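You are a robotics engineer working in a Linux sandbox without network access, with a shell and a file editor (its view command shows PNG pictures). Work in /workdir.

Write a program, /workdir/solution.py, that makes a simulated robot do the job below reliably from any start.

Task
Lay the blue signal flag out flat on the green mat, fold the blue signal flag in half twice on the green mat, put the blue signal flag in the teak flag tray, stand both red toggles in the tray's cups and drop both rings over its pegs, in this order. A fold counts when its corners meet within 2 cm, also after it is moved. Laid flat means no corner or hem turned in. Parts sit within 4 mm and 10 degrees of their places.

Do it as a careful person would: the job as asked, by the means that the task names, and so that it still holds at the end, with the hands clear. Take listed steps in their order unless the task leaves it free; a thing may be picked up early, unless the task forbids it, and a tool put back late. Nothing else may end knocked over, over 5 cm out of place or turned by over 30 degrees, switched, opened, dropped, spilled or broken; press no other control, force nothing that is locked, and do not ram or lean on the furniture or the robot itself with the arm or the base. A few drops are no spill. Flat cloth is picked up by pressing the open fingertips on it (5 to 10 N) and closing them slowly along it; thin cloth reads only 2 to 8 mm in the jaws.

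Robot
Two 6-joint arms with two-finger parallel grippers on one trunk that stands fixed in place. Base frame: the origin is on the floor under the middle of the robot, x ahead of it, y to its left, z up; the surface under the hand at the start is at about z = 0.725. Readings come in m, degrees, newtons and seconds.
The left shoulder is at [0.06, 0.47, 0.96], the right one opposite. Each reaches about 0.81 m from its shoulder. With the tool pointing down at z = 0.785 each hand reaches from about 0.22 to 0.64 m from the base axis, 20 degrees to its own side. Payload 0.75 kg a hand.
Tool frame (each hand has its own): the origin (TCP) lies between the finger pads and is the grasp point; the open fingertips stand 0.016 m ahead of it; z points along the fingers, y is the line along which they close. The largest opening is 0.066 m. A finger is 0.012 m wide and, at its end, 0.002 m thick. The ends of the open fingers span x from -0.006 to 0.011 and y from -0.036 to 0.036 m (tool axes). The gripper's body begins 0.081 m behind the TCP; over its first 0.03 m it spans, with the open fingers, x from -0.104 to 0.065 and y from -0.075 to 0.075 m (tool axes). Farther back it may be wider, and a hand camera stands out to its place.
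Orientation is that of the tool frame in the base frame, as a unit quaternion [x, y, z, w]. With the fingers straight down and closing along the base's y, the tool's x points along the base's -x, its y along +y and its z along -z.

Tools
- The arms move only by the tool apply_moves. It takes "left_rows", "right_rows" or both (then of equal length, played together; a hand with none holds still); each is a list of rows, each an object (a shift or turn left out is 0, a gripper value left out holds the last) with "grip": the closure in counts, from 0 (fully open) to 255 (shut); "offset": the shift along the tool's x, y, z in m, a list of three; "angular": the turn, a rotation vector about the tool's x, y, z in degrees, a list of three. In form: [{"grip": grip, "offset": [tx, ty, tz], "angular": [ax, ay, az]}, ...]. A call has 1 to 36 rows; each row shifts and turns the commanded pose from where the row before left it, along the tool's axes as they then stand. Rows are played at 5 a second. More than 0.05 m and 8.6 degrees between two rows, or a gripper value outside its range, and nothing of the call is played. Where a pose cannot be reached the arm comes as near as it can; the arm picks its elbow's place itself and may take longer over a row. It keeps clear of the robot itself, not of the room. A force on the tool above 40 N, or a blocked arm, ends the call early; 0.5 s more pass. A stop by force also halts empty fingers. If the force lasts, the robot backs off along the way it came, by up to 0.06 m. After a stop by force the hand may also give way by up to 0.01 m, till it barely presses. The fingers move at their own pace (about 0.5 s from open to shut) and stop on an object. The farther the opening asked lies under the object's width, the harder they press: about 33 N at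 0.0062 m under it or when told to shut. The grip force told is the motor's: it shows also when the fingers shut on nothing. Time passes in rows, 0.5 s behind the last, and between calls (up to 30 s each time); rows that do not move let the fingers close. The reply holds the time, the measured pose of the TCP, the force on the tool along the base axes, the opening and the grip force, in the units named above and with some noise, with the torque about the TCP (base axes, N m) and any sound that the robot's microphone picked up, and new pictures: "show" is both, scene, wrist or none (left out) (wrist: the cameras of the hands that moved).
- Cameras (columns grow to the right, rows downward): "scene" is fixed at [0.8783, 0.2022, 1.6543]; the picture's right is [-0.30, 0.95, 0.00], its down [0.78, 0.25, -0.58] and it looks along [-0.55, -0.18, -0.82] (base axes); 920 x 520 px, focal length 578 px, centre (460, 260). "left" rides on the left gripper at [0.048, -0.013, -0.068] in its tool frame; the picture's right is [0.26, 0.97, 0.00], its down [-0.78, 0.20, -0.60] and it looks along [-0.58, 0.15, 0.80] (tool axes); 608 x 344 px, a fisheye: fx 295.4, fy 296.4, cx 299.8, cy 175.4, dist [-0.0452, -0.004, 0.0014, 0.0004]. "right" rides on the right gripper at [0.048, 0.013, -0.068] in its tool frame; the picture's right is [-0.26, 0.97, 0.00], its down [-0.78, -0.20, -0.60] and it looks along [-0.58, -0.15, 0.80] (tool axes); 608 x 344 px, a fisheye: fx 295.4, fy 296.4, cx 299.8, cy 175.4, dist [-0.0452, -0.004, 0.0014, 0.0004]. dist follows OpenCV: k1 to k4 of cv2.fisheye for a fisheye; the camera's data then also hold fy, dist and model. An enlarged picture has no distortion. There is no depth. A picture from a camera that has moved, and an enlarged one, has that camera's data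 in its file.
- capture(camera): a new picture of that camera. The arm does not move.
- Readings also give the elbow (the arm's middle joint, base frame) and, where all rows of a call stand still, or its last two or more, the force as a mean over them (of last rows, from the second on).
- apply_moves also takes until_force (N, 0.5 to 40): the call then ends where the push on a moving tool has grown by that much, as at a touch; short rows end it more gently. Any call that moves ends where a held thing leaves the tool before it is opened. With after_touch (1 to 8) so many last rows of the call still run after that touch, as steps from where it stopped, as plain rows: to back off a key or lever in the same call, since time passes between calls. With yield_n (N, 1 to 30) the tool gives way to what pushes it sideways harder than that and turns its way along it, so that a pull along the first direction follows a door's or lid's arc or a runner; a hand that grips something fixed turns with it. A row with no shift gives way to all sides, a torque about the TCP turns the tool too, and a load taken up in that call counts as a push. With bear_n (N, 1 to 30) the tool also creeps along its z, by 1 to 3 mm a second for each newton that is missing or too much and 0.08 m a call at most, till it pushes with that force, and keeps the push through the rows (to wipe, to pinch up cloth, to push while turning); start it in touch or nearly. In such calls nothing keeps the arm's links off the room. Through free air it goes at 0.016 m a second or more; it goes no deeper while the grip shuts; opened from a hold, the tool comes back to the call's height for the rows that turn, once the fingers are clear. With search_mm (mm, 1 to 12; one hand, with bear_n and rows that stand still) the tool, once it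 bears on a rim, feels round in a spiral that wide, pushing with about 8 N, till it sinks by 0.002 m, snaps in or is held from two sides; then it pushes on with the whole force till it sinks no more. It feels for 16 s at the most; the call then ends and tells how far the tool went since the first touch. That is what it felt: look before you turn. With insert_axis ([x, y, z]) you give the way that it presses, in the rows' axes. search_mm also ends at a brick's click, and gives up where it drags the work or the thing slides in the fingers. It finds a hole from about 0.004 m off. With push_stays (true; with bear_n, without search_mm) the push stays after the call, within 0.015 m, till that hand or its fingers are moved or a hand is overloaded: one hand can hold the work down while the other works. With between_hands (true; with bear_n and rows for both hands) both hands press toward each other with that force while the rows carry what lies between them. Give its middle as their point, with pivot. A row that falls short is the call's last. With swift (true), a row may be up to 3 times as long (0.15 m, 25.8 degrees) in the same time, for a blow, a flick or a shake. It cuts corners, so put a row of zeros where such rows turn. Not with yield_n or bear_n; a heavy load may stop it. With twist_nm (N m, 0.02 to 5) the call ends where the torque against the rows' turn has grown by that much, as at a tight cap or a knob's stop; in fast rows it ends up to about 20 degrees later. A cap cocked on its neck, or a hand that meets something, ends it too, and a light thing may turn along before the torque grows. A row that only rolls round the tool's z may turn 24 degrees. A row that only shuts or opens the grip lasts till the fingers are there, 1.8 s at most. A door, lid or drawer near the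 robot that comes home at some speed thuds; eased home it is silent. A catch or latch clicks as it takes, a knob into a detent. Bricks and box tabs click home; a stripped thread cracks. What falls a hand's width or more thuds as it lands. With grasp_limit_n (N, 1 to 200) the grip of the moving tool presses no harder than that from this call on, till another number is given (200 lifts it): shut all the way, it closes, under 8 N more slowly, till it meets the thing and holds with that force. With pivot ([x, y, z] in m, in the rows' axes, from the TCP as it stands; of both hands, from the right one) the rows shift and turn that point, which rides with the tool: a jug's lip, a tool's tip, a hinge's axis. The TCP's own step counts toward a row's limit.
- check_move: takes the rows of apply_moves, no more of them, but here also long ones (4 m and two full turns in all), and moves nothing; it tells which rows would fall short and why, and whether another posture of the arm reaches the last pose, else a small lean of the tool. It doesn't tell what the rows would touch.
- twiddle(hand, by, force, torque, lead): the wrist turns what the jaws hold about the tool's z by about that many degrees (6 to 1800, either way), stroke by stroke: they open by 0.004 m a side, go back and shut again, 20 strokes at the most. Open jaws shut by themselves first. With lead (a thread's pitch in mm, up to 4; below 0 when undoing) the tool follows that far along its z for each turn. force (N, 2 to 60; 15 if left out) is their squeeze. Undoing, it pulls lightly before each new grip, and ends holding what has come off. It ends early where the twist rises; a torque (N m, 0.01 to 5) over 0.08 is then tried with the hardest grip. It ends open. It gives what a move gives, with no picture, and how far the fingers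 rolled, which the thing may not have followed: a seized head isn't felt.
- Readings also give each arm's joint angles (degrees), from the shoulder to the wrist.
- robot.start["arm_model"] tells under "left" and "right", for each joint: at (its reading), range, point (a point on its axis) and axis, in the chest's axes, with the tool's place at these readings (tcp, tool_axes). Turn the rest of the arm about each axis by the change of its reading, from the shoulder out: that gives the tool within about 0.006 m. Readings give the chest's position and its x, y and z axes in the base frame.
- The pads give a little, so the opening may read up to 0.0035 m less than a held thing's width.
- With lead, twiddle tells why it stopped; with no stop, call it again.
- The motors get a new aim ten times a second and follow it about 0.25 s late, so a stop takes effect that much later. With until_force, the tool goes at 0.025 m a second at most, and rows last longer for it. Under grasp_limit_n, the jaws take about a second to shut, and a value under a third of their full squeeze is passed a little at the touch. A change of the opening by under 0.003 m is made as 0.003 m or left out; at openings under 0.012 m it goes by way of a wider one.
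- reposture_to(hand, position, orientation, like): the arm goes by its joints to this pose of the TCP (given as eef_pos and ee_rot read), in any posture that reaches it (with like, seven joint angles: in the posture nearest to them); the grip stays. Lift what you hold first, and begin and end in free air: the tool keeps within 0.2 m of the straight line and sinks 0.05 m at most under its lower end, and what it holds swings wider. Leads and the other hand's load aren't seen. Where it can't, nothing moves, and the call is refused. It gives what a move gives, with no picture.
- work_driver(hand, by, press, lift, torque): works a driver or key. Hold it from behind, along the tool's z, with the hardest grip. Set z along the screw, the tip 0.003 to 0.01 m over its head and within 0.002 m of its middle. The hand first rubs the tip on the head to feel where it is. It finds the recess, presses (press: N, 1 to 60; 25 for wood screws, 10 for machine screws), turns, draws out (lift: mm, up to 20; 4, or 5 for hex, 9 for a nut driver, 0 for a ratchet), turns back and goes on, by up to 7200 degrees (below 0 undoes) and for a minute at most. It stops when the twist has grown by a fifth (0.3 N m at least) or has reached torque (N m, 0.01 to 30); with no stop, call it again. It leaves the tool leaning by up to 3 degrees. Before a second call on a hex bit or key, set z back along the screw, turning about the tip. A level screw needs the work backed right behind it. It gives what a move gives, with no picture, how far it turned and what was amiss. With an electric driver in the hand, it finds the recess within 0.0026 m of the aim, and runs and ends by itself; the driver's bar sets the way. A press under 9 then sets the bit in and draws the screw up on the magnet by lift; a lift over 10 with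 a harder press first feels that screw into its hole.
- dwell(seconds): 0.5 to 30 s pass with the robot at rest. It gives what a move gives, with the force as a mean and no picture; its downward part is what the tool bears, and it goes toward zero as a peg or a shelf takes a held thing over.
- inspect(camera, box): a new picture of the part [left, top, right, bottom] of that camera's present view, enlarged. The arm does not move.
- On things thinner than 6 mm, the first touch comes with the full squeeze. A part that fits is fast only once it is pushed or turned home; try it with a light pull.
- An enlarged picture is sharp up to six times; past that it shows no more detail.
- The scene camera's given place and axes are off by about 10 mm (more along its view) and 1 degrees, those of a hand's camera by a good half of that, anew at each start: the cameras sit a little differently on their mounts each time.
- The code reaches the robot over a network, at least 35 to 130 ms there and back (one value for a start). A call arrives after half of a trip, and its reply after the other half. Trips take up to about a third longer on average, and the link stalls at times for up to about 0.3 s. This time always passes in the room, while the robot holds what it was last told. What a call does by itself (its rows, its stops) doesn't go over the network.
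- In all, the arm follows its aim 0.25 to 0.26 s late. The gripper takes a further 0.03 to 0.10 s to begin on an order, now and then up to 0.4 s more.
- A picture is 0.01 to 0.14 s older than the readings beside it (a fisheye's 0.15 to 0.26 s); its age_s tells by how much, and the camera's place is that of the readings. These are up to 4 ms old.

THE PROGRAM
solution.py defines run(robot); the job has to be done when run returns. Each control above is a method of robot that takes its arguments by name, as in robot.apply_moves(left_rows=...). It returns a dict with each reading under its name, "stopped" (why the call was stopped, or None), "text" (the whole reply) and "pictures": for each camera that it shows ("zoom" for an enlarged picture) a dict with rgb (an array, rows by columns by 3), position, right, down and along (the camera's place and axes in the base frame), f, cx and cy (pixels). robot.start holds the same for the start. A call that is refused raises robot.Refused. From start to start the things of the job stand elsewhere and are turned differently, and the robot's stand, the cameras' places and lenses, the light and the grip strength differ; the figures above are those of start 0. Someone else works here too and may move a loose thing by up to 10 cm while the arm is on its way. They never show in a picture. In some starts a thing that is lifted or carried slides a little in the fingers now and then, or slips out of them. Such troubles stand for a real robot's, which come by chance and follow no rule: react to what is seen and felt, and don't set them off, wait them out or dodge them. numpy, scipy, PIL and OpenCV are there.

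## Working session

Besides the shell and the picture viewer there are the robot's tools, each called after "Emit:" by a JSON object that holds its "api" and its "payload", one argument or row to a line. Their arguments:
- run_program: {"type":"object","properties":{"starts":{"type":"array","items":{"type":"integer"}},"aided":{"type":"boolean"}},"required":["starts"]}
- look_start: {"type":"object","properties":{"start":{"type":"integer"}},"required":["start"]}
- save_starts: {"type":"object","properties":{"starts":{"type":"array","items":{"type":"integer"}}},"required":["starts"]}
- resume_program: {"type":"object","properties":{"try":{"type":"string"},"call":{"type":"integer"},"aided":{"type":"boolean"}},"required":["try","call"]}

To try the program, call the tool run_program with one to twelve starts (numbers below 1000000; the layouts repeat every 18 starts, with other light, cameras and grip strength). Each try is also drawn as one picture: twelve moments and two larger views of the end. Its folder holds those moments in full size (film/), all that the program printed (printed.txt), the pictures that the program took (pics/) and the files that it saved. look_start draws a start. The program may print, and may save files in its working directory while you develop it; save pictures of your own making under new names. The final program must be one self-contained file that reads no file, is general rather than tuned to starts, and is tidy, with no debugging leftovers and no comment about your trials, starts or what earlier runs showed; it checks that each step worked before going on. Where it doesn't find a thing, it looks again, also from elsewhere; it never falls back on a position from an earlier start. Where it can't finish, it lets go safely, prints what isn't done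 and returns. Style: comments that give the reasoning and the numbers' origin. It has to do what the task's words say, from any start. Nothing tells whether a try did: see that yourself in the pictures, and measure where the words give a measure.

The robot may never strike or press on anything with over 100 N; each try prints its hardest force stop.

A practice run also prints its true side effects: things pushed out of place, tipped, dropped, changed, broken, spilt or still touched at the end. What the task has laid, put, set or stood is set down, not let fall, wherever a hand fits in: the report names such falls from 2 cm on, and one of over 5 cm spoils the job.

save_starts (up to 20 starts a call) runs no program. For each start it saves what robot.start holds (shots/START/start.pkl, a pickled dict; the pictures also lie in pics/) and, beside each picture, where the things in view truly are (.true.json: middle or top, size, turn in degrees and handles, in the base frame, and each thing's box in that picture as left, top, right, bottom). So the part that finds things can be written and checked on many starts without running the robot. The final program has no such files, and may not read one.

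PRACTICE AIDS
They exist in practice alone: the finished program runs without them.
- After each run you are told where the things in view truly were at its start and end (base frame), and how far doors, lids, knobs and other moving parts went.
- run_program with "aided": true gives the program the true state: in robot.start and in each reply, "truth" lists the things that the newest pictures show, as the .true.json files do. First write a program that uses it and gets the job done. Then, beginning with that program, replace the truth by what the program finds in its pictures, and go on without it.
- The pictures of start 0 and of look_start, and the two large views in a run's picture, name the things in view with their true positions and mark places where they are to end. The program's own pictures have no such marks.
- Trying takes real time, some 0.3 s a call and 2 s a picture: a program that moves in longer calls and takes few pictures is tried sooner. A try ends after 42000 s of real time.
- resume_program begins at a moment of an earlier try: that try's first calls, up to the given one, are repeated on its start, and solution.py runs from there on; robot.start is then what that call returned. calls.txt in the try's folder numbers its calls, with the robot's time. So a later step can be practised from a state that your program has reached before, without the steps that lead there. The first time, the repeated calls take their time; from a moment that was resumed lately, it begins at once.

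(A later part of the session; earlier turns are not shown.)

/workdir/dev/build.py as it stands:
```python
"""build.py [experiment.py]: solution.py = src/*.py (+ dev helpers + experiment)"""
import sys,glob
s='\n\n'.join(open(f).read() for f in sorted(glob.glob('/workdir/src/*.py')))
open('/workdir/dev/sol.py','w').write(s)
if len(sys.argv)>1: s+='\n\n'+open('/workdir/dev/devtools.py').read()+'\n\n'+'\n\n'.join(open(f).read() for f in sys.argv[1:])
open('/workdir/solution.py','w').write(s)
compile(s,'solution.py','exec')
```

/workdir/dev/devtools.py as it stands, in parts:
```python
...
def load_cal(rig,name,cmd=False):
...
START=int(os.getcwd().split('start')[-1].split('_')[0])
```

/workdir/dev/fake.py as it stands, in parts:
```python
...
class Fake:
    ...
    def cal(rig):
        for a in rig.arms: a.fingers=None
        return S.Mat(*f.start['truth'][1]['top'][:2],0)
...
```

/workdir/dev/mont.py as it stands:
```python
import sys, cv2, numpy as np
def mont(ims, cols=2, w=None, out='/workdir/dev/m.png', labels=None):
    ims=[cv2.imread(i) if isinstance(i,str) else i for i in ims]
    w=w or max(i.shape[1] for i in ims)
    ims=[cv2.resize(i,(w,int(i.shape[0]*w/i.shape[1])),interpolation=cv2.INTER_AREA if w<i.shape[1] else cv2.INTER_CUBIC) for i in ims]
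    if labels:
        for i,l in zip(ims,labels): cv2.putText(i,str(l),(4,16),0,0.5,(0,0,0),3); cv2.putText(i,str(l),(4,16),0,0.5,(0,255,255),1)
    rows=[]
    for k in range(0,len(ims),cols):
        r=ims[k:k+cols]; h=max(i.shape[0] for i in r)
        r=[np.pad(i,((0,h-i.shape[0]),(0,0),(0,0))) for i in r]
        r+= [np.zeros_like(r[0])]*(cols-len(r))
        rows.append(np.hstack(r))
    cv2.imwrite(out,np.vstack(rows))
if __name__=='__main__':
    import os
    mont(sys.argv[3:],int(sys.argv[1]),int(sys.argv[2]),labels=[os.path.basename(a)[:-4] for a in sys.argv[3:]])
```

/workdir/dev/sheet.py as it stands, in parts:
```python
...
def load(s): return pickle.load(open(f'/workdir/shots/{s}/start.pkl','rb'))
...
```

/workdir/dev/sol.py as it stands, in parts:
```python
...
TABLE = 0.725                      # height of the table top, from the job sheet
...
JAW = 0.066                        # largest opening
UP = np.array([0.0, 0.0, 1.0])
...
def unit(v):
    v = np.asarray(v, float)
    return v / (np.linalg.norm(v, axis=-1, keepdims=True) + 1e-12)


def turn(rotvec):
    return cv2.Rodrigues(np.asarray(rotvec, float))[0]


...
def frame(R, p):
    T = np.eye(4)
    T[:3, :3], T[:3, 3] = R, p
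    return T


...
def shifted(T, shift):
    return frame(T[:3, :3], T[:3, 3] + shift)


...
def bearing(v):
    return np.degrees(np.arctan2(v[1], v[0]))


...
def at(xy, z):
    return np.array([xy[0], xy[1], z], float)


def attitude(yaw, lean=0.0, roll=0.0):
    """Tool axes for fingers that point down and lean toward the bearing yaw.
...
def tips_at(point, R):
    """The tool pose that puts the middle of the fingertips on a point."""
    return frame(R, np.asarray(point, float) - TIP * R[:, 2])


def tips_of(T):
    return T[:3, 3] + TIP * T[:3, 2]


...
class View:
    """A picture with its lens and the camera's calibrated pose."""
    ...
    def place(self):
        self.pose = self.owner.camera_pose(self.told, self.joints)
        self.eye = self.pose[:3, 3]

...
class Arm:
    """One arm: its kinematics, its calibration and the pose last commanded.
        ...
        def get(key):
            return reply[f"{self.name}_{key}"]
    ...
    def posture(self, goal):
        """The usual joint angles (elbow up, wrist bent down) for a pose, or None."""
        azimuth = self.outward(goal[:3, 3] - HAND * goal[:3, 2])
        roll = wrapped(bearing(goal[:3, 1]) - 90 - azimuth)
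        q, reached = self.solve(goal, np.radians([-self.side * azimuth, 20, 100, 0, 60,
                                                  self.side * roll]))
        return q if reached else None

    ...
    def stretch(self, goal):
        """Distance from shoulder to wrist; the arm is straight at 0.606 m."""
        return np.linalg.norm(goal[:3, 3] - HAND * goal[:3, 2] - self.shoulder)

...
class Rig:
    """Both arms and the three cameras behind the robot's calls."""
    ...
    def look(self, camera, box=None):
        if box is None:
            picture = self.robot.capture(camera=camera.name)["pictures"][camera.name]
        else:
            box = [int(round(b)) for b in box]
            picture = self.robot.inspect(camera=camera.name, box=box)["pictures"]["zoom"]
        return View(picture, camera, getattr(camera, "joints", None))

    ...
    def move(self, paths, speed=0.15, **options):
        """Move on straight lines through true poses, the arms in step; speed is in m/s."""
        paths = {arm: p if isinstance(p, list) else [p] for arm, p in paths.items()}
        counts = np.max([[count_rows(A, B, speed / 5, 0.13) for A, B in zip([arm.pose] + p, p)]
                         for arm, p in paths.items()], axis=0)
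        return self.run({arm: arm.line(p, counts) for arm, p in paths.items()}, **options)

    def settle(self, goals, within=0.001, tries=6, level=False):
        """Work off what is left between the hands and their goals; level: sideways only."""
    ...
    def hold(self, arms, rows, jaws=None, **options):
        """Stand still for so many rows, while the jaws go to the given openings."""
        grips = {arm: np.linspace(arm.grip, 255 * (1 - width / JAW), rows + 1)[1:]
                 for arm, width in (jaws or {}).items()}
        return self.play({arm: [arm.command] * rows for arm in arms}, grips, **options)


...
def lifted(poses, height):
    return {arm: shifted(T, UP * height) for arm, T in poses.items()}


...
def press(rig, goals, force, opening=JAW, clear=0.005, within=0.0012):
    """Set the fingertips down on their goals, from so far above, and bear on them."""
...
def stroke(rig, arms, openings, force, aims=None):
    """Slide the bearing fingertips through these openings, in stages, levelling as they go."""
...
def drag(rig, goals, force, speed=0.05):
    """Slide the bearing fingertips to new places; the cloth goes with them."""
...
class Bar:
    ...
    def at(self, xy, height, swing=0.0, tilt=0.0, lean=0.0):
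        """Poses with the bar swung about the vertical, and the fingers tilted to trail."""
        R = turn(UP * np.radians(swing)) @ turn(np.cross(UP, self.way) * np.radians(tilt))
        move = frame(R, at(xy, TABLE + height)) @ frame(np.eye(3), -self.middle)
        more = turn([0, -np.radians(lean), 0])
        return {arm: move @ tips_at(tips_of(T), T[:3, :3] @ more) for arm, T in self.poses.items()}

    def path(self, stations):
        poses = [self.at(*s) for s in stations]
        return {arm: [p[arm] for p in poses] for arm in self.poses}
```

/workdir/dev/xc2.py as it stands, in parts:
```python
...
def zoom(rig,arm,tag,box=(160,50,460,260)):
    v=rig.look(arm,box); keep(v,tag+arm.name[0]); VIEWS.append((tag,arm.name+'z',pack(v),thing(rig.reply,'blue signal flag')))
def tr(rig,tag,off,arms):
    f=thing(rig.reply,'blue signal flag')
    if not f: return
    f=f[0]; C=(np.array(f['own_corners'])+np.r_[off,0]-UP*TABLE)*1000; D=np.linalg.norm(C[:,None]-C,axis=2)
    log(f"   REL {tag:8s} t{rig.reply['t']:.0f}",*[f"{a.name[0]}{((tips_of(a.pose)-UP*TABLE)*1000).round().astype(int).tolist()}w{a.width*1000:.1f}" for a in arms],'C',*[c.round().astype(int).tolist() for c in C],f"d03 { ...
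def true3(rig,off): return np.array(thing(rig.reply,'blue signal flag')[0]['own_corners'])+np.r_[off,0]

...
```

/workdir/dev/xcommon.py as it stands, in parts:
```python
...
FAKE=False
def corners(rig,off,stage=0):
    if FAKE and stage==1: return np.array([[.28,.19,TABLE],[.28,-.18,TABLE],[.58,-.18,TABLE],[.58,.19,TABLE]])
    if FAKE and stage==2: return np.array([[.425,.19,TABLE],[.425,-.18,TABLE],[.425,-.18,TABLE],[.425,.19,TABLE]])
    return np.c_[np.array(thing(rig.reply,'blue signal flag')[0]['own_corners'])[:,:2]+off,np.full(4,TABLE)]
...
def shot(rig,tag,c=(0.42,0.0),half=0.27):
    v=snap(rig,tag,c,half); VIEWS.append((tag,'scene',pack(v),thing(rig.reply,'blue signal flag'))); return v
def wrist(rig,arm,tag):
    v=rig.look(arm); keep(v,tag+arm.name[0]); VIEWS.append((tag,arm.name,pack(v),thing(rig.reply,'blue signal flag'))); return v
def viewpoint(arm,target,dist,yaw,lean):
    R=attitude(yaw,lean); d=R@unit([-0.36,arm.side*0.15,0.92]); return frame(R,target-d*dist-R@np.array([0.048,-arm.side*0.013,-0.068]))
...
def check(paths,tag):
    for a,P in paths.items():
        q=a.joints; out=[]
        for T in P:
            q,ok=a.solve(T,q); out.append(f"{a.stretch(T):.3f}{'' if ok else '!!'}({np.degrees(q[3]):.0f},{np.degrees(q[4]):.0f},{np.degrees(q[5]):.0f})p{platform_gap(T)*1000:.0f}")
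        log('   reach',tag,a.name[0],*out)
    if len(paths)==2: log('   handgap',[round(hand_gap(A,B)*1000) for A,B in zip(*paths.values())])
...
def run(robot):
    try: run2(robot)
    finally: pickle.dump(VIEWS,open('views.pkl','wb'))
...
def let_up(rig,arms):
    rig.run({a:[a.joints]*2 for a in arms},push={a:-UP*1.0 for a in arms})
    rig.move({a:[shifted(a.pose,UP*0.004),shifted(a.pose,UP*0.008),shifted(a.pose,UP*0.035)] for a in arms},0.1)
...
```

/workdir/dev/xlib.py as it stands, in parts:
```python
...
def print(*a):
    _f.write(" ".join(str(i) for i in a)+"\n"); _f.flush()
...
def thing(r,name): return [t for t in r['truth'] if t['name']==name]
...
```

```bash
cd /workdir; cat dev/x13.py | head -70; for r in 015 016; do for s in 0 18 36 54 72 90 108 126 144 162 180 198; do f=runs/${r}_start$s/log.txt; [ -f $f ] && (echo "== $r $s"; grep -E "mode|FOLD2" $f | sed 's/   REL //; s/, /,/g' | cut -c1-190); done; done
```

```text
def scoop(rig,arm,T,w,F,dip):
    press(rig,{arm:rolled(T,np.degrees(dip/w))},F,opening=w,clear=0.012)
    st=[[x] for x in np.arange(w,0.0115,-0.0045)]
    stroke(rig,[arm],st+[[0,0]],F,{arm:dip/w})
def wipe(rig,arm,p,way,F=4,roll=2.0,lean=10):
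    R=attitude(bearing(way)+90,lean); T=rolled(tips_at(p,R),-roll); T=resting(T)
    rig.move({arm:shifted(T,UP*0.03)},0.15,jaws={arm:0.004}); rig.move({arm:shifted(T,UP*0.001)},0.05,free=False); bear(rig,{arm:F})
    G=rolled(shifted(arm.pose,way*0.031),-roll); rig.run({arm:arm.line([G],[6])},push={arm:-UP*F},jaws={arm:JAW},rest=1)
    log('   wipe slope',np.degrees(slope(arm)).round(1),'z',((tips_of(arm.pose)[2]-TABLE)*1000).round(1),arm.force[2],rig.reply['stopped'] or '')
    rig.run({arm:[arm.joints]},push={arm:-UP*1.0}); rig.move({arm:[shifted(arm.pose,UP*0.006),shifted(arm.pose,UP*0.03)]},0.12)
def run2(robot):
    rig=Rig(robot); L,R=rig.arms
    mat=load_cal(rig,f'/workdir/runs/010_start{START}/cal.pkl'); rig.scene_view=View(robot.start['pictures']['scene'],rig.scene)
    off=mat.place[:2]-thing(robot.start,'green mat')[0]['top'][:2]; my=mat.place[1]
    a,along,lean,F,dip,hend,diag=[(18,25,10,10,.4,8,0),(25,25,0,14,.7,20,1),(18,45,0,10,.7,8,1),(25,45,10,14,.4,20,0),(18,60,10,14,.7,20,1),(25,60,0,10,.4,8,0),
        (22,35,0,14,.4,8,0),(22,35,10,10,.7,20,1),(15,45,10,14,.7,8,0),(22,50,10,10,.5,5,1),(28,20,10,10,.5,5,0),(20,40,5,18,.6,14,1)][V%12]
    log('mode',a,along,lean,F,dip,hend,diag); a/=1000; along/=1000; hend/=1000
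    flatten(rig,mat,off); 
    rig.move({a_:shifted(a_.pose,UP*0.14+[0,a_.side*0.08,0]) for a_ in rig.arms},0.22); shot(rig,'flat'); wrist(rig,L,'flat'); wrist(rig,R,'flat')
    fold1(rig,mat,off,'near',relay=[(0.085,0.04,30),(0.10,0.04,30),(0.095,0.045,15)][V%3])
    rig.move({R:viewpoint(R,at((0.37,-0.12),TABLE),0.22,100,10),L:viewpoint(L,at((0.37,0.185),TABLE),0.15,0,5)},0.22); shot(rig,'fold1'); wrist(rig,L,'fold1'); wrist(rig,R,'fold1')
    C=corners(rig,off,2); mL=(C[0]+C[3])/2; mR=(C[1]+C[2])/2; u=unit(mL-mR); a0=np.cross(u,UP)
    corner=u*(C[0]@u)+a0*(mL@a0)+UP*TABLE; w=a+0.008
    rig.move({R:viewpoint(R,at((0.38,0.06),0.76),0.30,90,40),L:tips_at(corner-a0*along-u*0.01+UP*0.06,attitude(bearing(a0),lean))},0.22)
    for attempt in range(3):
        p=corner-a0*along-u*(a-w/2); T=tips_at(p,attitude(bearing(a0),lean))
        scoop(rig,L,T,w,F,-(dip+0.2*attempt)/1000); rel2(rig,'shut',off,L); wrist(rig,L,'shut')
        rig.move({L:shifted(T,UP*0.05-u*0.012)},0.08); rel2(rig,'up',off,L); wrist(rig,L,'up'); wrist(rig,R,'up')
        C=np.array(thing(rig.reply,'blue signal flag')[0]['own_corners'])
        if FAKE or min(C[0,2],C[3,2])>TABLE+0.04: break
        rig.move({L:shifted(T,UP*0.006)},0.08); rig.hold([L],2,jaws={L:w+0.015}); rig.move({L:shifted(T,UP*0.05)},0.1); rel2(rig,'retry',off,L)
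        C=corners(rig,off,2); corner=u*(C[0]@u)+a0*(C[0]@a0)+UP*TABLE; a+=0.004; w=a+0.008
    r=0.180-a; yo=-0.015; X=p[0]; R0=attitude(0,10); Y=np.array([0,1.,0])
    def P(y,h,tilt=0): return tips_at([X,y,TABLE+h],turn([np.radians(tilt),0,0])@R0)
    rig.move({L:P(0.20,r+0.02)},0.1)
    C=corners(rig,off,2); s=np.clip(yo-(C[1][1]+C[2][1])/2,0,0.12)
    rig.move({L:P(0.20+s,r+0.02)},0.1); rel2(rig,'dragged',off,L)
    def target():
        C=corners(rig,off,2); c=(C[1]+C[2])/2
        return np.array([X,yo]) if FAKE else np.array([c[0]-along+0.003,c[1]])
    yf=target()[1]+0.177; X=target()[0]; k=0.87
    def arc(deg): b=np.radians(deg); q=r*(1-(1-k)*np.sin(2*b)); return P(yf-q*np.sin(b),q*np.cos(b)+0.012,10*np.sin(2*b))
    rig.move({L:arc(0)},0.1); rel2(rig,'apex',off,L); wrist(rig,R,'apex'); wrist(rig,L,'apex'); shot(rig,'apex')
    check({L:[arc(d) for d in (25,50,72)]},'arc')
    rig.move({L:[arc(25),arc(50),arc(72)]},0.08); rel2(rig,'72',off,L); wrist(rig,L,'72'); wrist(rig,R,'72')
    X,y=target(); y=y+a+0.004+0.3*hend
    check({L:[P(y,hend)]},'end'); rig.move({L:[P(y+0.008,hend+0.015),P(y,hend)]},0.05); rig.settle({L:P(y,hend)},0.002,2); rel2(rig,'laid',off,L); wrist(rig,L,'laid'); wrist(rig,R,'laid')
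    rig.hold([L],3,jaws={L:0.055}); rel2(rig,'open',off,L); rig.move({L:[P(y-0.02,0.012,-3),P(y-0.055,0.008,-10),P(y-0.055,0.05,-10)]},0.06); rel2(rig,'brushed',off,L)
    rig.move({L:viewpoint(L,at((X+0.01,y),TABLE),0.16,0,10),R:viewpoint(R,at((0.38,0.0),0.73),0.25,90,40)},0.2); wrist(rig,L,'brushed'); wrist(rig,R,'brushed')
    C=corners(rig,off,2); c=(C[1]+C[2])/2 if not FAKE else at((0.40,yo),TABLE)
    tracks=[(c+[-0.08,0.055,0],-Y),(c+[-0.045,0.055,0],-Y),(c+[-0.012,0.055,0],-Y)] if not diag else [(c+[-0.06,0.055,0],-Y),(c+[-0.04,0.045,0],heading(-50))]
    for i,(q,way) in enumerate(tracks): wipe(rig,L,q,way); rel2(rig,f'wipe{i}',off,L)
    rig.move({L:viewpoint(L,at((X+0.01,y),TABLE),0.16,0,10)},0.2); rel2(rig,'FOLD2',off,L); wrist(rig,L,'fold2'); wrist(rig,R,'fold2')
    piv=c+[-0.05,0.04,0]
    rig.move({R:park(R),L:tips_at(piv+UP*0.06,attitude(80,0))},0.22)
    press(rig,{L:tips_at(piv,attitude(80,0))},5,clear=0.012,within=0.003)
    for yaw in (-10,-100): drag(rig,{L:tips_at(piv,attitude(yaw,0))},5)
    let_up(rig,[L]); rig.move({L:frame(attitude(-60,10),[0.36,0.3,0.9])},0.22); rel2(rig,'TURNED',off,L)
    v=shot(rig,'turned'); pl=Plan(v,piv-Y*0.05,np.array([0.12,0.16]),TABLE+0.008,0.002); b=pl.points[opened(is_blue(smooth(pl.rgb)),1)]
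    b=b[np.abs(b[:,0]-piv[0]-0.015)<0.03]; ye=np.percentile(b[:,1],0.5) if len(b) else piv[1]-0.13; log('fold edge',ye-piv[1])
    a3=[0.025,0.035][V%2]; w=a3+0.012; q=at((piv[0]+0.015,ye+a3-w/2),TABLE); G={R:tips_at(q,attitude(0,10))}
    rig.move({R:shifted(G[R],UP*0.06)},0.22); press(rig,G,5,opening=w,clear=0.02,within=0.002); stroke(rig,[R],[[w],[w-0.012,w-0.024,0,0]],5,{R:0.0007/w}); rig.hold([R],1); rel2(rig,'shut3',off,R); wrist(rig,R,'shut3')
    tc=at(np.array((0.408,-0.359))+off,0.731); ty=24; A=heading(ty); Lf=heading(ty+90); bar=Bar(G,-Y)
    rim=tc+0.122*Lf; end=rim-0.195*Lf; h=0.055
    B=bar.path([(q,0.025,0,10),(rim+0.035*Lf,h,ty-8,25),(rim-0.06*Lf,h,ty,20),(end,0.04,ty,5),(end,0.018,ty,5)]); check(B,'carry'); rig.move(B,0.08); rel2(rig,'in',off,R)
    rig.hold([R],2,jaws={R:0.03}); rig.move({R:[shifted(R.pose,UP*0.05),viewpoint(R,tc,0.25,ty,10)]},0.12); rel2(rig,'TRAY',off,R); wrist(rig,R,'tray')
== 015 0
mode -10 35 35 1 open
FOLD2    tip [301. 249. 164.] x [395. 414. 402. 387.] y [-9. 22. 20. -4.] z [7. 0. 1. 2.] MAX 38.0 open 0.23 top 0.744 w 0.0657 
== 015 18
mode -10 35 60 0.85 brush
FOLD2    tip [303. 247. 163.] x [389. 400. 407. 399.] y [ 5. 12. 11.  3.] z [9. 0. 1. 0.] MAX 21.0 open 0.22 top 0.745 w 0.0349 
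== 015 36
mode -10 45 35 0.85 tilt
FOLD2    tip [303. 248. 163.] x [403. 402. 405. 403.] y [ -0. -31. -32.  -9.] z [24.  0.  0. 16.] MAX 40.0 open 0.22 top 0.754 w 0.0304 
== 015 54
mode -10 45 60 1 open
FOLD2    tip [301. 247. 161.] x [364. 404. 411. 366.] y [101.  18.  17.  21.] z [41.  0.  0.  1.] MAX 105.0 open 0.21 top 0.768 w 0.0655 
== 015 72
mode 8 30 35 1 brush
FOLD2    tip [302. 249. 165.] x [478. 454. 444. 434.] y [121.  23.   9.  46.] z [0. 0. 0. 6.] MAX 117.0 open 0.24 top 0.765 w 0.0346 
== 015 90
mode 8 30 60 0.85 tilt
FOLD2    tip [301. 247. 164.] x [453. 446. 443. 423.] y [ 42. -17. -22.  63.] z [ 1.  0.  0. 32.] MAX 93.0 open 0.21 top 0.773 w 0.0298 
== 015 108
mode 10 45 35 0.85 open
FOLD2    tip [303. 244. 161.] x [398. 406. 419. 408.] y [84. 10. 11. 92.] z [ 6.  0.  0. 15.] MAX 83.0 open 0.19 top 0.755 w 0.0658 
== 015 126
mode 10 45 60 1 brush
FOLD2    tip [302. 248. 161.] x [396. 407. 417. 402.] y [79.  5.  4. 84.] z [11.  0.  0. 17.] MAX 83.0 open 0.21 top 0.756 w 0.0348 
== 015 144
mode 12 66 35 1 tilt
FOLD2    tip [301. 252. 164.] x [410. 409. 411. 422.] y [ 70. -33. -36.  65.] z [14.  0.  0. 14.] MAX 107.0 open 0.2 top 0.759 w 0.0302 
== 015 162
mode 12 66 60 0.85 brush
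FOLD2    tip [301. 249. 163.] x [427. 434. 445. 422.] y [143.  14.   4. 107.] z [ 6.  0.  0. 36.] MAX 140.0 open 0.24 top 0.774 w 0.0348 
== 015 180
mode -25 50 35 1 tilt
FOLD2    tip [305. 248. 168.] x [433. 449. 464. 435.] y [146. -31. -31.  27.] z [17.  0.  0. 40.] MAX 180.0 open 0.25 top 0.765 w 0.0297 
== 015 198
mode -25 45 45 0.92 brush
FOLD2    tip [301. 245. 161.] x [465. 407. 412. 392.] y [ 74.   4. -12. -18.] z [ 0.  0.  1. 28.] MAX 121.0 open 0.23 top 0.763 w 0.0347 
== 016 0
mode 18 25 10 10 0.4 8 0
FOLD2    tip [367.   0.  62.] x [391. 399. 379. 387.] y [-46. -51. -54. -39.] z [18.  0.  0.  1.] MAX 23.0 open 0.22 top 0.751 w 0.0659 
== 016 18
mode 25 25 0 14 0.7 20 1
FOLD2    tip [368.   5.  59.] x [404. 353. 382. 393.] y [ -5. -39. -61. -13.] z [ 7.  0.  0. 28.] MAX 62.0 open 0.22 top 0.753 w 0.0658 
== 016 36
mode 18 45 0 10 0.7 8 1
FOLD2    tip [330.   2.  61.] x [369. 359. 392. 334.] y [-23. -16. -32.  -3.] z [22.  0.  0.  3.] MAX 65.0 open 0.22 top 0.749 w 0.0661 
== 016 54
mode 25 45 10 14 0.4 20 0
FOLD2    tip [327.  16.  62.] x [366. 372. 382. 377.] y [-11.  -4.  -5. -14.] z [2. 0. 0. 0.] MAX 17.0 open 0.21 top 0.746 w 0.0655 
== 016 72
mode 18 60 10 14 0.7 20 1
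FOLD2    tip [330. -93.  73.] x [378. 389. 388. 376.] y [ 259. -109. -104.  256.] z [24.  0.  1. 26.] MAX 369.0 open 0.41 top 0.751 w 0.0661 
== 016 90
mode 25 60 0 10 0.4 8 0
FOLD2    tip [327.   2.  64.] x [357. 384. 394. 406.] y [-41. -58. -60. -70.] z [49.  0.  1.  7.] MAX 71.0 open 0.22 top 0.774 w 0.0659 
== 016 108
mode 22 35 0 14 0.4 8 0
FOLD2    tip [381. -84. 150.] x [365. 409. 392. 371.] y [ 256. -109. -115.  245.] z [14.  0.  0. 24.] MAX 372.0 open 0.39 top 0.749 w 0.066 
== 016 126
mode 22 35 10 10 0.7 20 1
FOLD2    tip [357. -73. 141.] x [343. 377. 390. 376.] y [ 248. -119. -119.  248.] z [ 0.  1.  0. 15.] MAX 370.0 open 0.39 top 0.75 w 0.066 
== 016 144
mode 15 45 10 14 0.7 8 0
FOLD2    tip [343. -86.  81.] x [348. 366. 404. 362.] y [258. -97. -92. 259.] z [16.  0.  0. 24.] MAX 357.0 open 0.41 top 0.749 w 0.0659 
== 016 162
mode 22 50 10 10 0.5 5 1
FOLD2    tip [338. -73.  79.] x [376. 357. 363. 361.] y [259. -88. -82. 252.] z [23.  0.  0. 31.] MAX 348.0 open 0.35 top 0.756 w 0.0658 
== 016 180
mode 28 20 10 10 0.5 5 0
FOLD2    tip [380.   7.  65.] x [403. 400. 389. 396.] y [-12. -38. -39. -25.] z [25.  0.  0. 11.] MAX 39.0 open 0.22 top 0.75 w 0.0656 
== 016 198
mode 20 40 5 18 0.6 14 1
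FOLD2    tip [371. -77. 110.] x [355. 407. 388. 360.] y [263. -96. -98. 217.] z [27.  0.  0. 28.] MAX 364.0 open 0.38 top 0.753 w 0.066 
```

```bash
cd /workdir; for s in 108 126 198; do echo == $s; head -3 runs/021_start$s/calls.txt | cut -c1-150; grep -E "FOLD1" runs/021_start$s/log.txt | cut -c1-40; done; awk 'NR>50 && NR<66' runs/021_start126/calls.txt | cut -c1-120; cat dev/replay.py; grep -n "resume\|'t'\]" dev/x[2-9].py dev/xlib.py | head
```

```text
== 108
1 3.5 s apply_moves
2 4.5 s apply_moves
3 5.7 s apply_moves
   REL FOLD1    t60 l[295, 186, 33]w23.3
== 126
1 3.5 s apply_moves
2 4.5 s apply_moves
3 5.7 s apply_moves
   REL FOLD1    t62 l[298, 181, 31]w24.8
== 198
1 3.6 s apply_moves
2 4.7 s apply_moves
3 6.0 s apply_moves
   REL FOLD1    t73 l[320, 180, 30]w19.5
51 58.5 s apply_moves
52 59.8 s apply_moves
53 60.0 s inspect
54 61.0 s apply_moves
55 62.4 s apply_moves
56 64.3 s apply_moves
57 67.5 s apply_moves
58 67.7 s capture
59 69.0 s apply_moves
60 70.2 s apply_moves
61 71.1 s apply_moves
62 71.9 s apply_moves
63 72.9 s apply_moves
64 74.2 s apply_moves
65 75.0 s apply_moves
import pickle
class Replay:
    class Refused(Exception): pass
    def __init__(s,path): s.start,s.calls=pickle.load(open(path,'rb')); s.i=0
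    def __getattr__(s,n):
        def f(**k):
            while s.calls[s.i][0]!=n: s.i+=1
            s.i+=1; return s.calls[s.i-1][2]
        return f
dev/x6.py:7:    log('   GAPS',tag,'t',rig.reply['t'],C.tolist(),'open',f['lies_open'],'top',f['top_z'],'| 03',((C[3]-C[0])*1000).round(),'12',((C[2]-C[1])*1000).round(),'01',((C[1]-C[0])*1000).round(),'max',D.max().round())
dev/xlib.py:34:            print(f"{tag:10s}{h[0]} t{r['t']:.1f} p",np.round(q,4),'err',np.round((q-p)*1000,1),np.round(np.degrees((Q*R.inv()).as_rotvec()),1),'F',r[h+'_ft_force'],'w',r[h+'_grip_width'],r[h+'_grasp_force'],r['stopped'] or '')
```

```bash
cd /workdir; cat > dev/xc3.py <<'EOF'
def begin(robot):
    if robot.start['t']>1:
        s0=pickle.load(open('/workdir/shots/0/start.pkl','rb'))
        for k in ('arm_model','chest axes','chest position'): robot.start.setdefault(k,s0[k])
    rig=Rig(robot); L,R=rig.arms
    mat=load_cal(rig,f'/workdir/runs/010_start{START}/cal.pkl')
    for a in rig.arms: a.grip=255*(1-a.width/JAW)
    rig.scene_view=View(robot.start['pictures']['scene'],rig.scene) if 'scene' in robot.start.get('pictures',{}) else rig.look(rig.scene)
    if not thing(rig.reply,'blue signal flag'): rig.hold([L],1,show='scene')
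    return rig,mat,mat.place[:2]-np.array([0.415,0.005])
def spun(yaw,t,psi): return attitude(yaw,t)@turn(UP*np.radians(psi))
def low_tip(p,R,w):
    j=R[:,1]*np.sign(R[2,1]); return tips_at(np.asarray(p)+j*w/2-0.0025*R[:,0],R)
def slide_strip(rig,off,xh,yl):
    L,R=rig.arms; C=corners(rig,off,2) if not FAKE else FC
    mL=(C[0]+C[3])/2; mR=(C[1]+C[2])/2; u=unit(mL-mR); d=np.cross(u,UP); W=np.linalg.norm(mL-mR)
    G={L:tips_at(mL+0.062*d-0.035*u,attitude(bearing(-u),10)),R:tips_at(mR+0.062*d+0.035*u,attitude(bearing(u),10))}
    rig.move(lifted(G,0.05),0.22,jaws={L:0.05,R:0.05}); press(rig,G,5,opening=0.05,clear=0.012,within=0.004)
    M=frame(turn(UP*np.radians(90-bearing(u))),at((xh,yl),TABLE))@frame(np.eye(3),-mL)
    drag(rig,{a:M@a.pose for a in (L,R)},5); let_up(rig,[L,R]); tr(rig,'slid',off,[L,R])
FC=np.array([[.355,.15,TABLE],[.355,-.22,TABLE],[.355,-.22,TABLE],[.355,.15,TABLE]])
EOF
cat > dev/x17.py <<'EOF'
def run2(robot):
    rig,mat,off=begin(robot); L,R=rig.arms; tr(rig,'begin',off,[L,R])
    slide_strip(rig,off,0.355,0.15)
    def cs(): return true3(rig,off) if not FAKE else FC
    C=cs(); u=unit((C[0]+C[3]-C[1]-C[2])*[1,1,0]); d=np.cross(u,UP); yaw=bearing(d)
    c=u*max(C[1]@u,C[2]@u)+d*max(C[1]@d,C[2]@d)+UP*TABLE; hem=d*(C[1]@d-c@d)
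    first,wr,t,w,deep=0.009,0.034,40,0.036,0.016
    G={R:tips_at(c+u*(first+JAW/2)+d*0.016,attitude(yaw,10))}
    eye=viewpoint(L,c+u*0.04+UP*0.01,0.27,-62,38); check({L:[eye]},'eye')
    rig.move({R:shifted(G[R],UP*0.05),L:eye},0.22,jaws={L:JAW})
    press(rig,G,8,clear=0.012,within=0.002)
    stroke(rig,[R],[[JAW],[0.058],[0.048],[wr]],8); tr(rig,'ruck',off,[R]); zoom(rig,R,'ruck')
    rig.run({R:[R.joints]*2},push={R:-UP*1.0}); rig.move({R:[shifted(R.pose,UP*0.004),shifted(R.pose,UP*0.008),shifted(R.pose,UP*0.05)]},0.08,jaws={R:wr+0.004}); tr(rig,'ruckup',off,[R]); zoom(rig,R,'ruckup')
    mid=c+u*(first+JAW/2)+hem; R0=spun(yaw,t,90)
    A=low_tip(mid-d*0.014+UP*0.04,R0,w); B=low_tip(mid-d*0.014+UP*0.003,R0,w); D=low_tip(mid+d*deep+UP*0.003,R0,w)
    check({R:[A,B,D]},'insert')
    rig.move({R:[shifted(R.pose,UP*0.04),A]},0.2,jaws={R:w}); rig.move({R:B},0.08); rig.settle({R:B},0.001,3); tr(rig,'before',off,[R]); wrist(rig,R,'before'); zoom(rig,L,'before',(200,60,400,200))
    rig.move({R:D},0.04); tr(rig,'in',off,[R]); wrist(rig,R,'in'); zoom(rig,L,'in',(200,60,400,200))
    E=low_tip(mid+d*(deep+0.004)+UP*0.006,R0,0)
    rig.move({R:E},0.02,jaws={R:0},rest=2); tr(rig,'shut',off,[R]); wrist(rig,R,'shut'); zoom(rig,L,'shut',(200,60,400,200))
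    rig.move({R:shifted(E,UP*0.04+u*0.005)},0.06); tr(rig,'up',off,[R]); wrist(rig,R,'up'); zoom(rig,L,'up',(200,40,400,180))
    if not FAKE and cs()[[1,2],2].min()<TABLE+0.02: return
    rig.move({L:frame(attitude(-75,25),[0.33,0.36,0.90])},0.22)
    p0=tips_of(E); al=first+JAW/2; r=0.178-al
    def P(y,h,phi,x=p0[0]): return tips_at([x,y,TABLE+h],spun(0,t+20*np.sin(np.radians(phi)),90-phi))
    def low(): C=cs(); return (C[0]+C[3])/2
    yo=0.10; y0=p0[1]
    Pa={R:[P(y0+0.012,0.08,30),P(y0+0.04,r,60),P(y0+0.04,r+0.012,70)]}; check(Pa,'rise'); rig.move(Pa,0.1); tr(rig,'risen',off,[R]); shot(rig,'risen')
    Pa={R:[P(min(y0+0.04,yo-0.178-0.075),r+0.012,60)]}; rig.move(Pa,0.1); tr(rig,'drag',off,[R])
    yl=low()[1] if not FAKE else yo; yf=yl-0.178
    def arc2(deg): b=np.radians(deg); q=r*(1-0.1*np.sin(2*b)); return P(yf+q*np.sin(b),q*np.cos(b)+0.012,90+deg)
    Pa={R:[arc2(0)]}; check(Pa,'apex'); rig.move(Pa,0.1); tr(rig,'apex',off,[R]); shot(rig,'apex')
    Pa={R:[arc2(25),arc2(50),P(yl-al-0.006,0.035,180)]}; check(Pa,'arc2'); rig.move(Pa,0.1); tr(rig,'over',off,[R]); wrist(rig,R,'over'); shot(rig,'over')
    C=cs(); m=(C[0]+C[3]-C[1]-C[2])/2; E=P(tips_of(R.pose)[1]+m[1],0.012,180,tips_of(R.pose)[0]+m[0]+0.005) if not FAKE else P(yl-al,0.012,180)
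    check({R:[E]},'end'); rig.move({R:E},0.05); rig.settle({R:E},0.002,1); tr(rig,'laid',off,[R]); wrist(rig,R,'laid')
    rig.move({R:shifted(E,E[:3,1]*-0.005)},0.04,jaws={R:0.012},rest=1); tr(rig,'open',off,[R])
    rig.move({R:[shifted(R.pose,-X*0.03),shifted(R.pose,-X*0.035+UP*0.04)]},0.05); tr(rig,'FOLD2',off,[R]); wrist(rig,R,'fold2'); shot(rig,'fold2')
EOF
python3 dev/build.py dev/xcommon.py dev/xc2.py dev/xc3.py dev/x17.py && python3 dev/fake.py 126; grep -E "reach|gap" /tmp/fake_start126/log.txt
```

```text
t 48.90000000000012
   reach eye l 0.447(-21,16,27)p25
   reach insert r 0.329!!(-80,35,175)p42 0.334!!(-88,34,175)p33 0.349!!(-89,33,175)p61
   reach rise r 0.337!!(-88,43,175)p55 0.356(-84,52,163)p64 0.355(-84,53,153)p66
   reach apex r 0.413(-79,57,126)p68
   reach arc2 r 0.464(-73,58,95)p57 0.507(-64,58,62)p57 0.552(-46,57,6)p53
   reach end r 0.560(-47,57,6)p51
```

```bash
cd /workdir; cat > /tmp/q.py <<'EOF'
import sys,pickle; sys.path.insert(0,'/workdir/dev')
from sol import *
s=pickle.load(open('/workdir/shots/0/start.pkl','rb')); R=Arm('right',s); R.limits[5]=np.radians([-300,300])
def spun(yaw,t,psi): return attitude(yaw,t)@turn(UP*np.radians(psi))
for y in (-0.2,-0.1,0.0,0.08):
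  for yaw in (-20,0,20,40):
    o=[]
    for t in (0,20,30,40):
        T=tips_at([0.37,y,0.74],spun(yaw,t,0)); q=R.posture(T)
        o.append('-' if q is None else f"{R.stretch(T):.2f} {np.degrees(q[3:]).round()}")
    print(y,yaw,*o,sep=' | ')
EOF
python3 /tmp/q.py
```

```text
-0.2 | -20 | 0.41 [ 0. 42. 61.] | 0.38 [-35.  34. 100.] | 0.37 [-54.  37. 121.] | 0.37 [-67.  43. 137.]
-0.2 | 0 | 0.41 [ 0. 42. 41.] | 0.36 [-39.  24.  83.] | 0.34 [-71.  25. 119.] | 0.32 [-94.  33. 145.]
-0.2 | 20 | 0.41 [ 0. 42. 21.] | 0.34 [-34.  15.  57.] | 0.31 [-101.   14.  126.] | 0.29 [-132.   27.  160.]
-0.2 | 40 | 0.41 [-0. 42.  1.] | 0.34 [-2. 10.  4.] | 0.31 [ 6. -7. -5.] | 0.28 [  2. -25.  -1.]
-0.1 | -20 | 0.48 [ 0. 52. 70.] | 0.46 [-27.  47.  98.] | 0.46 [-41.  49. 112.] | 0.46 [-53.  53. 124.]
-0.1 | 0 | 0.48 [ 0. 52. 50.] | 0.44 [-29.  36.  80.] | 0.42 [-50.  35. 103.] | 0.41 [-70.  38. 124.]
-0.1 | 20 | 0.48 [ 0. 52. 30.] | 0.42 [-26.  27.  57.] | 0.39 [-60.  21.  92.] | 0.37 [-97.  25. 132.]
-0.1 | 40 | 0.48 [ 0. 52. 10.] | 0.41 [-12.  20.  22.] | 0.38 [-61.   7.  72.] | 0.35 [-146.   16.  158.]
0.0 | -20 | 0.56 [ 0. 68. 77.] | 0.55 [-22.  63.  94.] | 0.55 [-34.  64. 103.] | 0.55 [-44.  68. 111.]
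0.0 | 0 | 0.56 [ 0. 68. 57.] | 0.53 [-23.  51.  77.] | 0.51 [-38.  48.  91.] | 0.50 [-54.  48. 107.]
0.0 | 20 | 0.56 [ 0. 68. 37.] | 0.51 [-20.  41.  55.] | 0.48 [-40.  33.  76.] | 0.46 [-67.  31. 104.]
0.0 | 40 | 0.56 [ 0. 68. 17.] | 0.49 [-12.  34.  28.] | 0.46 [-32.  19.  48.] | 0.44 [-89.  14. 106.]
0.08 | -20 | - | - | - | -
0.08 | 0 | - | - | 0.59 [-31.  65.  81.] | 0.58 [-44.  62.  92.]
0.08 | 20 | - | 0.58 [-17.  57.  53.] | 0.55 [-31.  46.  66.] | 0.54 [-50.  40.  86.]
0.08 | 40 | - | 0.56 [-10.  48.  29.] | 0.53 [-23.  32.  41.] | 0.51 [-52.  21.  71.]
```

```bash
cd /workdir; sed -i 's/slide_strip(rig,off,0.355,0.15)/slide_strip(rig,off,0.38,0.15)/; s/R0=spun(yaw,t,90)/R0=spun(yaw,t,-90)/; s/spun(0,t+20\*np.sin(np.radians(phi)),90-phi))/spun(0,t+20*np.sin(np.radians(phi)),-90-phi*0.95))/; s/yo=0.10/yo=0.08/; s/0.27,-62,38)/0.27,-70,33)/' dev/x17.py; sed -i 's/\.355/.38/g' dev/xc3.py; python3 dev/build.py dev/xcommon.py dev/xc2.py dev/xc3.py dev/x17.py && python3 dev/fake.py 126; grep -E "reach|gap" /tmp/fake_start126/log.txt
```

```text
t 43.60000000000006
   reach eye l 0.479(7,27,-12)p68
   reach insert r 0.346(-79,34,38)p67 0.350(-87,33,48)p56 0.367(-87,32,43)p71
   reach rise r 0.353(-88,42,17)p54 0.371(-85,50,-16)p33 0.370(-85,51,-26)p31
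   reach apex r 0.403(-82,54,-48)p31
   reach arc2 r 0.453(-76,55,-78)p30 0.496(-67,55,-110)p38 0.542(-48,53,-165)p73
   reach end r 0.550(-48,53,-164)p66
```

Emit:
{"api": "resume_program", "payload": {
  "try": "021_start126",
  "call": 55,
  "aided": true
}}

```text
start 126: the program ran to its end; ended at 122 s after 53 calls; force stops 1, the hardest at 40 N; side effects: signal flag is still touched; picture: runs/022_start126/film.png
truly, at the start (base frame, m): blue signal flag middle [0.416, 0.02, 0.732], its own corners [[0.277, 0.141, 0.725], [0.268, -0.113, 0.736], [0.568, -0.105, 0.725], [0.572, 0.09, 0.727]], 63% lying open; green mat top [0.415, 0.005, 0.725], turned -90.0 degrees; teak flag tray inside top [0.408, -0.359, 0.731], turned -66.0 degrees; teak flag tray middle [0.385, -0.369, 0.741], turned -66.0 degrees; flag toggle middle [0.268, 0.445, 0.747], turned 27.0 degrees; halyard ring middle [0.282, 0.4, 0.735], turned -65.0 degrees; flag toggle middle [0.329, 0.341, 0.756], turned -42.0 degrees; halyard ring middle [0.374, 0.336, 0.737], turned -177.0 degrees; toggle board middle [0.314, 0.325, 0.733], turned -98.0 degrees
truly, at the end (base frame, m): blue signal flag middle [0.342, 0.001, 0.735], its own corners [[0.243, 0.057, 0.725], [0.298, 0.055, 0.745], [0.29, 0.06, 0.732], [0.258, 0.056, 0.732]], 24% lying open; green mat top [0.415, 0.005, 0.725], turned -90.0 degrees; teak flag tray inside top [0.411, -0.363, 0.731], turned -68.0 degrees; teak flag tray middle [0.388, -0.373, 0.741], turned -68.0 degrees; flag toggle middle [0.268, 0.445, 0.747], turned 27.0 degrees; halyard ring middle [0.282, 0.4, 0.735], turned -65.0 degrees; flag toggle middle [0.329, 0.341, 0.756], turned -42.0 degrees; halyard ring middle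 [0.374, 0.336, 0.737], turned -177.0 degrees; toggle board middle [0.314, 0.325, 0.733], turned -98.0 degrees
```

```bash
cd /workdir; ls runs | tail -3; grep -E "REL|reach" runs/022_start126/log.txt | sed 's/   REL //; s/, /,/g' | cut -c1-220; ls runs/022_start126/*.jpg | xargs -n1 basename | tr '\n' ' '; cd runs/022_start126; python3 ../../dev/mont.py 4 480 s*.jpg
```

```text
021_start72
021_start90
022_start126
begin    t62 l[298,181,31]w24.8 r[296,-157,36]w20.8 C [286,198,0] [280,-176,2] [285,-170,2] [289,191,7] d03 10 d12 8 MAX 374 open 0.45 top 0.741 
slid     t74 l[441,116,28]w49.6 r[434,-182,28]w49.6 C [378,154,0] [373,-217,8] [378,-213,8] [381,148,7] d03 10 d12 6 MAX 371 open 0.43 top 0.754 
   reach eye l 0.472(8,26,-12)p67
ruck     t87 r[393,-170,1]w32.0 C [366,137,0] [374,-202,0] [377,-197,0] [368,130,7] d03 10 d12 6 MAX 339 open 0.42 top 0.76 
ruckup   t90 r[392,-171,48]w36.8 C [366,139,0] [370,-205,3] [374,-199,2] [368,131,7] d03 11 d12 7 MAX 344 open 0.43 top 0.76 
   reach insert r 0.350(-77,35,37)p60 0.354(-84,34,47)p49 0.370(-84,33,43)p71
before   t98 r[374,-171,12]w36.8 C [366,139,0] [370,-205,3] [374,-199,2] [368,131,7] d03 11 d12 7 MAX 344 open 0.43 top 0.76 
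in       t100 r[383,-166,12]w36.4 C [366,139,0] [370,-205,3] [374,-199,2] [368,131,7] d03 11 d12 7 MAX 344 open 0.43 top 0.76 stopped in row 4 (right hand): the force
shut     t102 r[393,-167,5]w2.0 C [364,136,0] [373,-190,15] [376,-192,14] [367,128,7] d03 11 d12 4 MAX 329 open 0.42 top 0.759 
up       t104 r[391,-167,41]w2.0 C [363,133,0] [368,-191,35] [373,-196,28] [365,125,7] d03 11 d12 10 MAX 330 open 0.4 top 0.777 
   reach rise r 0.356(-87,43,17)p47 0.374(-84,51,-17)p27 0.373(-84,52,-26)p24
risen    t110 r[393,-131,148]w2.0 C [346,103,0] [376,-148,125] [390,-163,167] [350,95,8] d03 12 d12 47 MAX 317 open 0.31 top 0.893 
drag     t111 r[391,-174,144]w2.0 C [329,65,0] [370,-187,121] [384,-208,159] [333,57,8] d03 12 d12 46 MAX 321 open 0.31 top 0.885 
   reach apex r 0.383(-84,54,-45)p25
apex     t112 r[395,-120,150]w2.0 C [328,63,0] [384,-152,147] [397,-142,179] [332,55,7] d03 11 d12 36 MAX 281 open 0.25 top 0.904 
   reach arc2 r 0.433(-78,55,-75)p24 0.476(-69,53,-106)p32 0.522(-50,51,-161)p66
over     t116 r[393,13,32]w2.0 C [328,63,0] [403,36,56] [386,43,36] [341,57,7] d03 16 d12 27 MAX 97 open 0.23 top 0.781 
   reach end r 0.525(-50,54,-155)p23
laid     t118 r[340,33,12]w2.0 C [271,64,0] [339,57,36] [323,67,15] [285,62,7] d03 16 d12 28 MAX 77 open 0.23 top 0.771 
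open     t119 r[335,38,8]w12.0 C [271,64,0] [335,60,30] [319,66,9] [285,62,7] d03 16 d12 27 MAX 71 open 0.24 top 0.764 
FOLD2    t122 r[307,24,9]w12.0 C [247,59,0] [302,57,20] [294,62,7] [262,58,7] d03 17 d12 16 MAX 59 open 0.24 top 0.764 
s01_ruckr.jpg s02_ruckupr.jpg s03_beforer.jpg s04_beforel.jpg s05_inr.jpg s06_inl.jpg s07_shutr.jpg s08_shutl.jpg s09_upr.jpg s10_upl.jpg s11_risen.jpg s12_apex.jpg s13_overr.jpg s14_over.jpg s15_laidr.jpg s16_fold2r.jpg s17_fold2.jpg 
```

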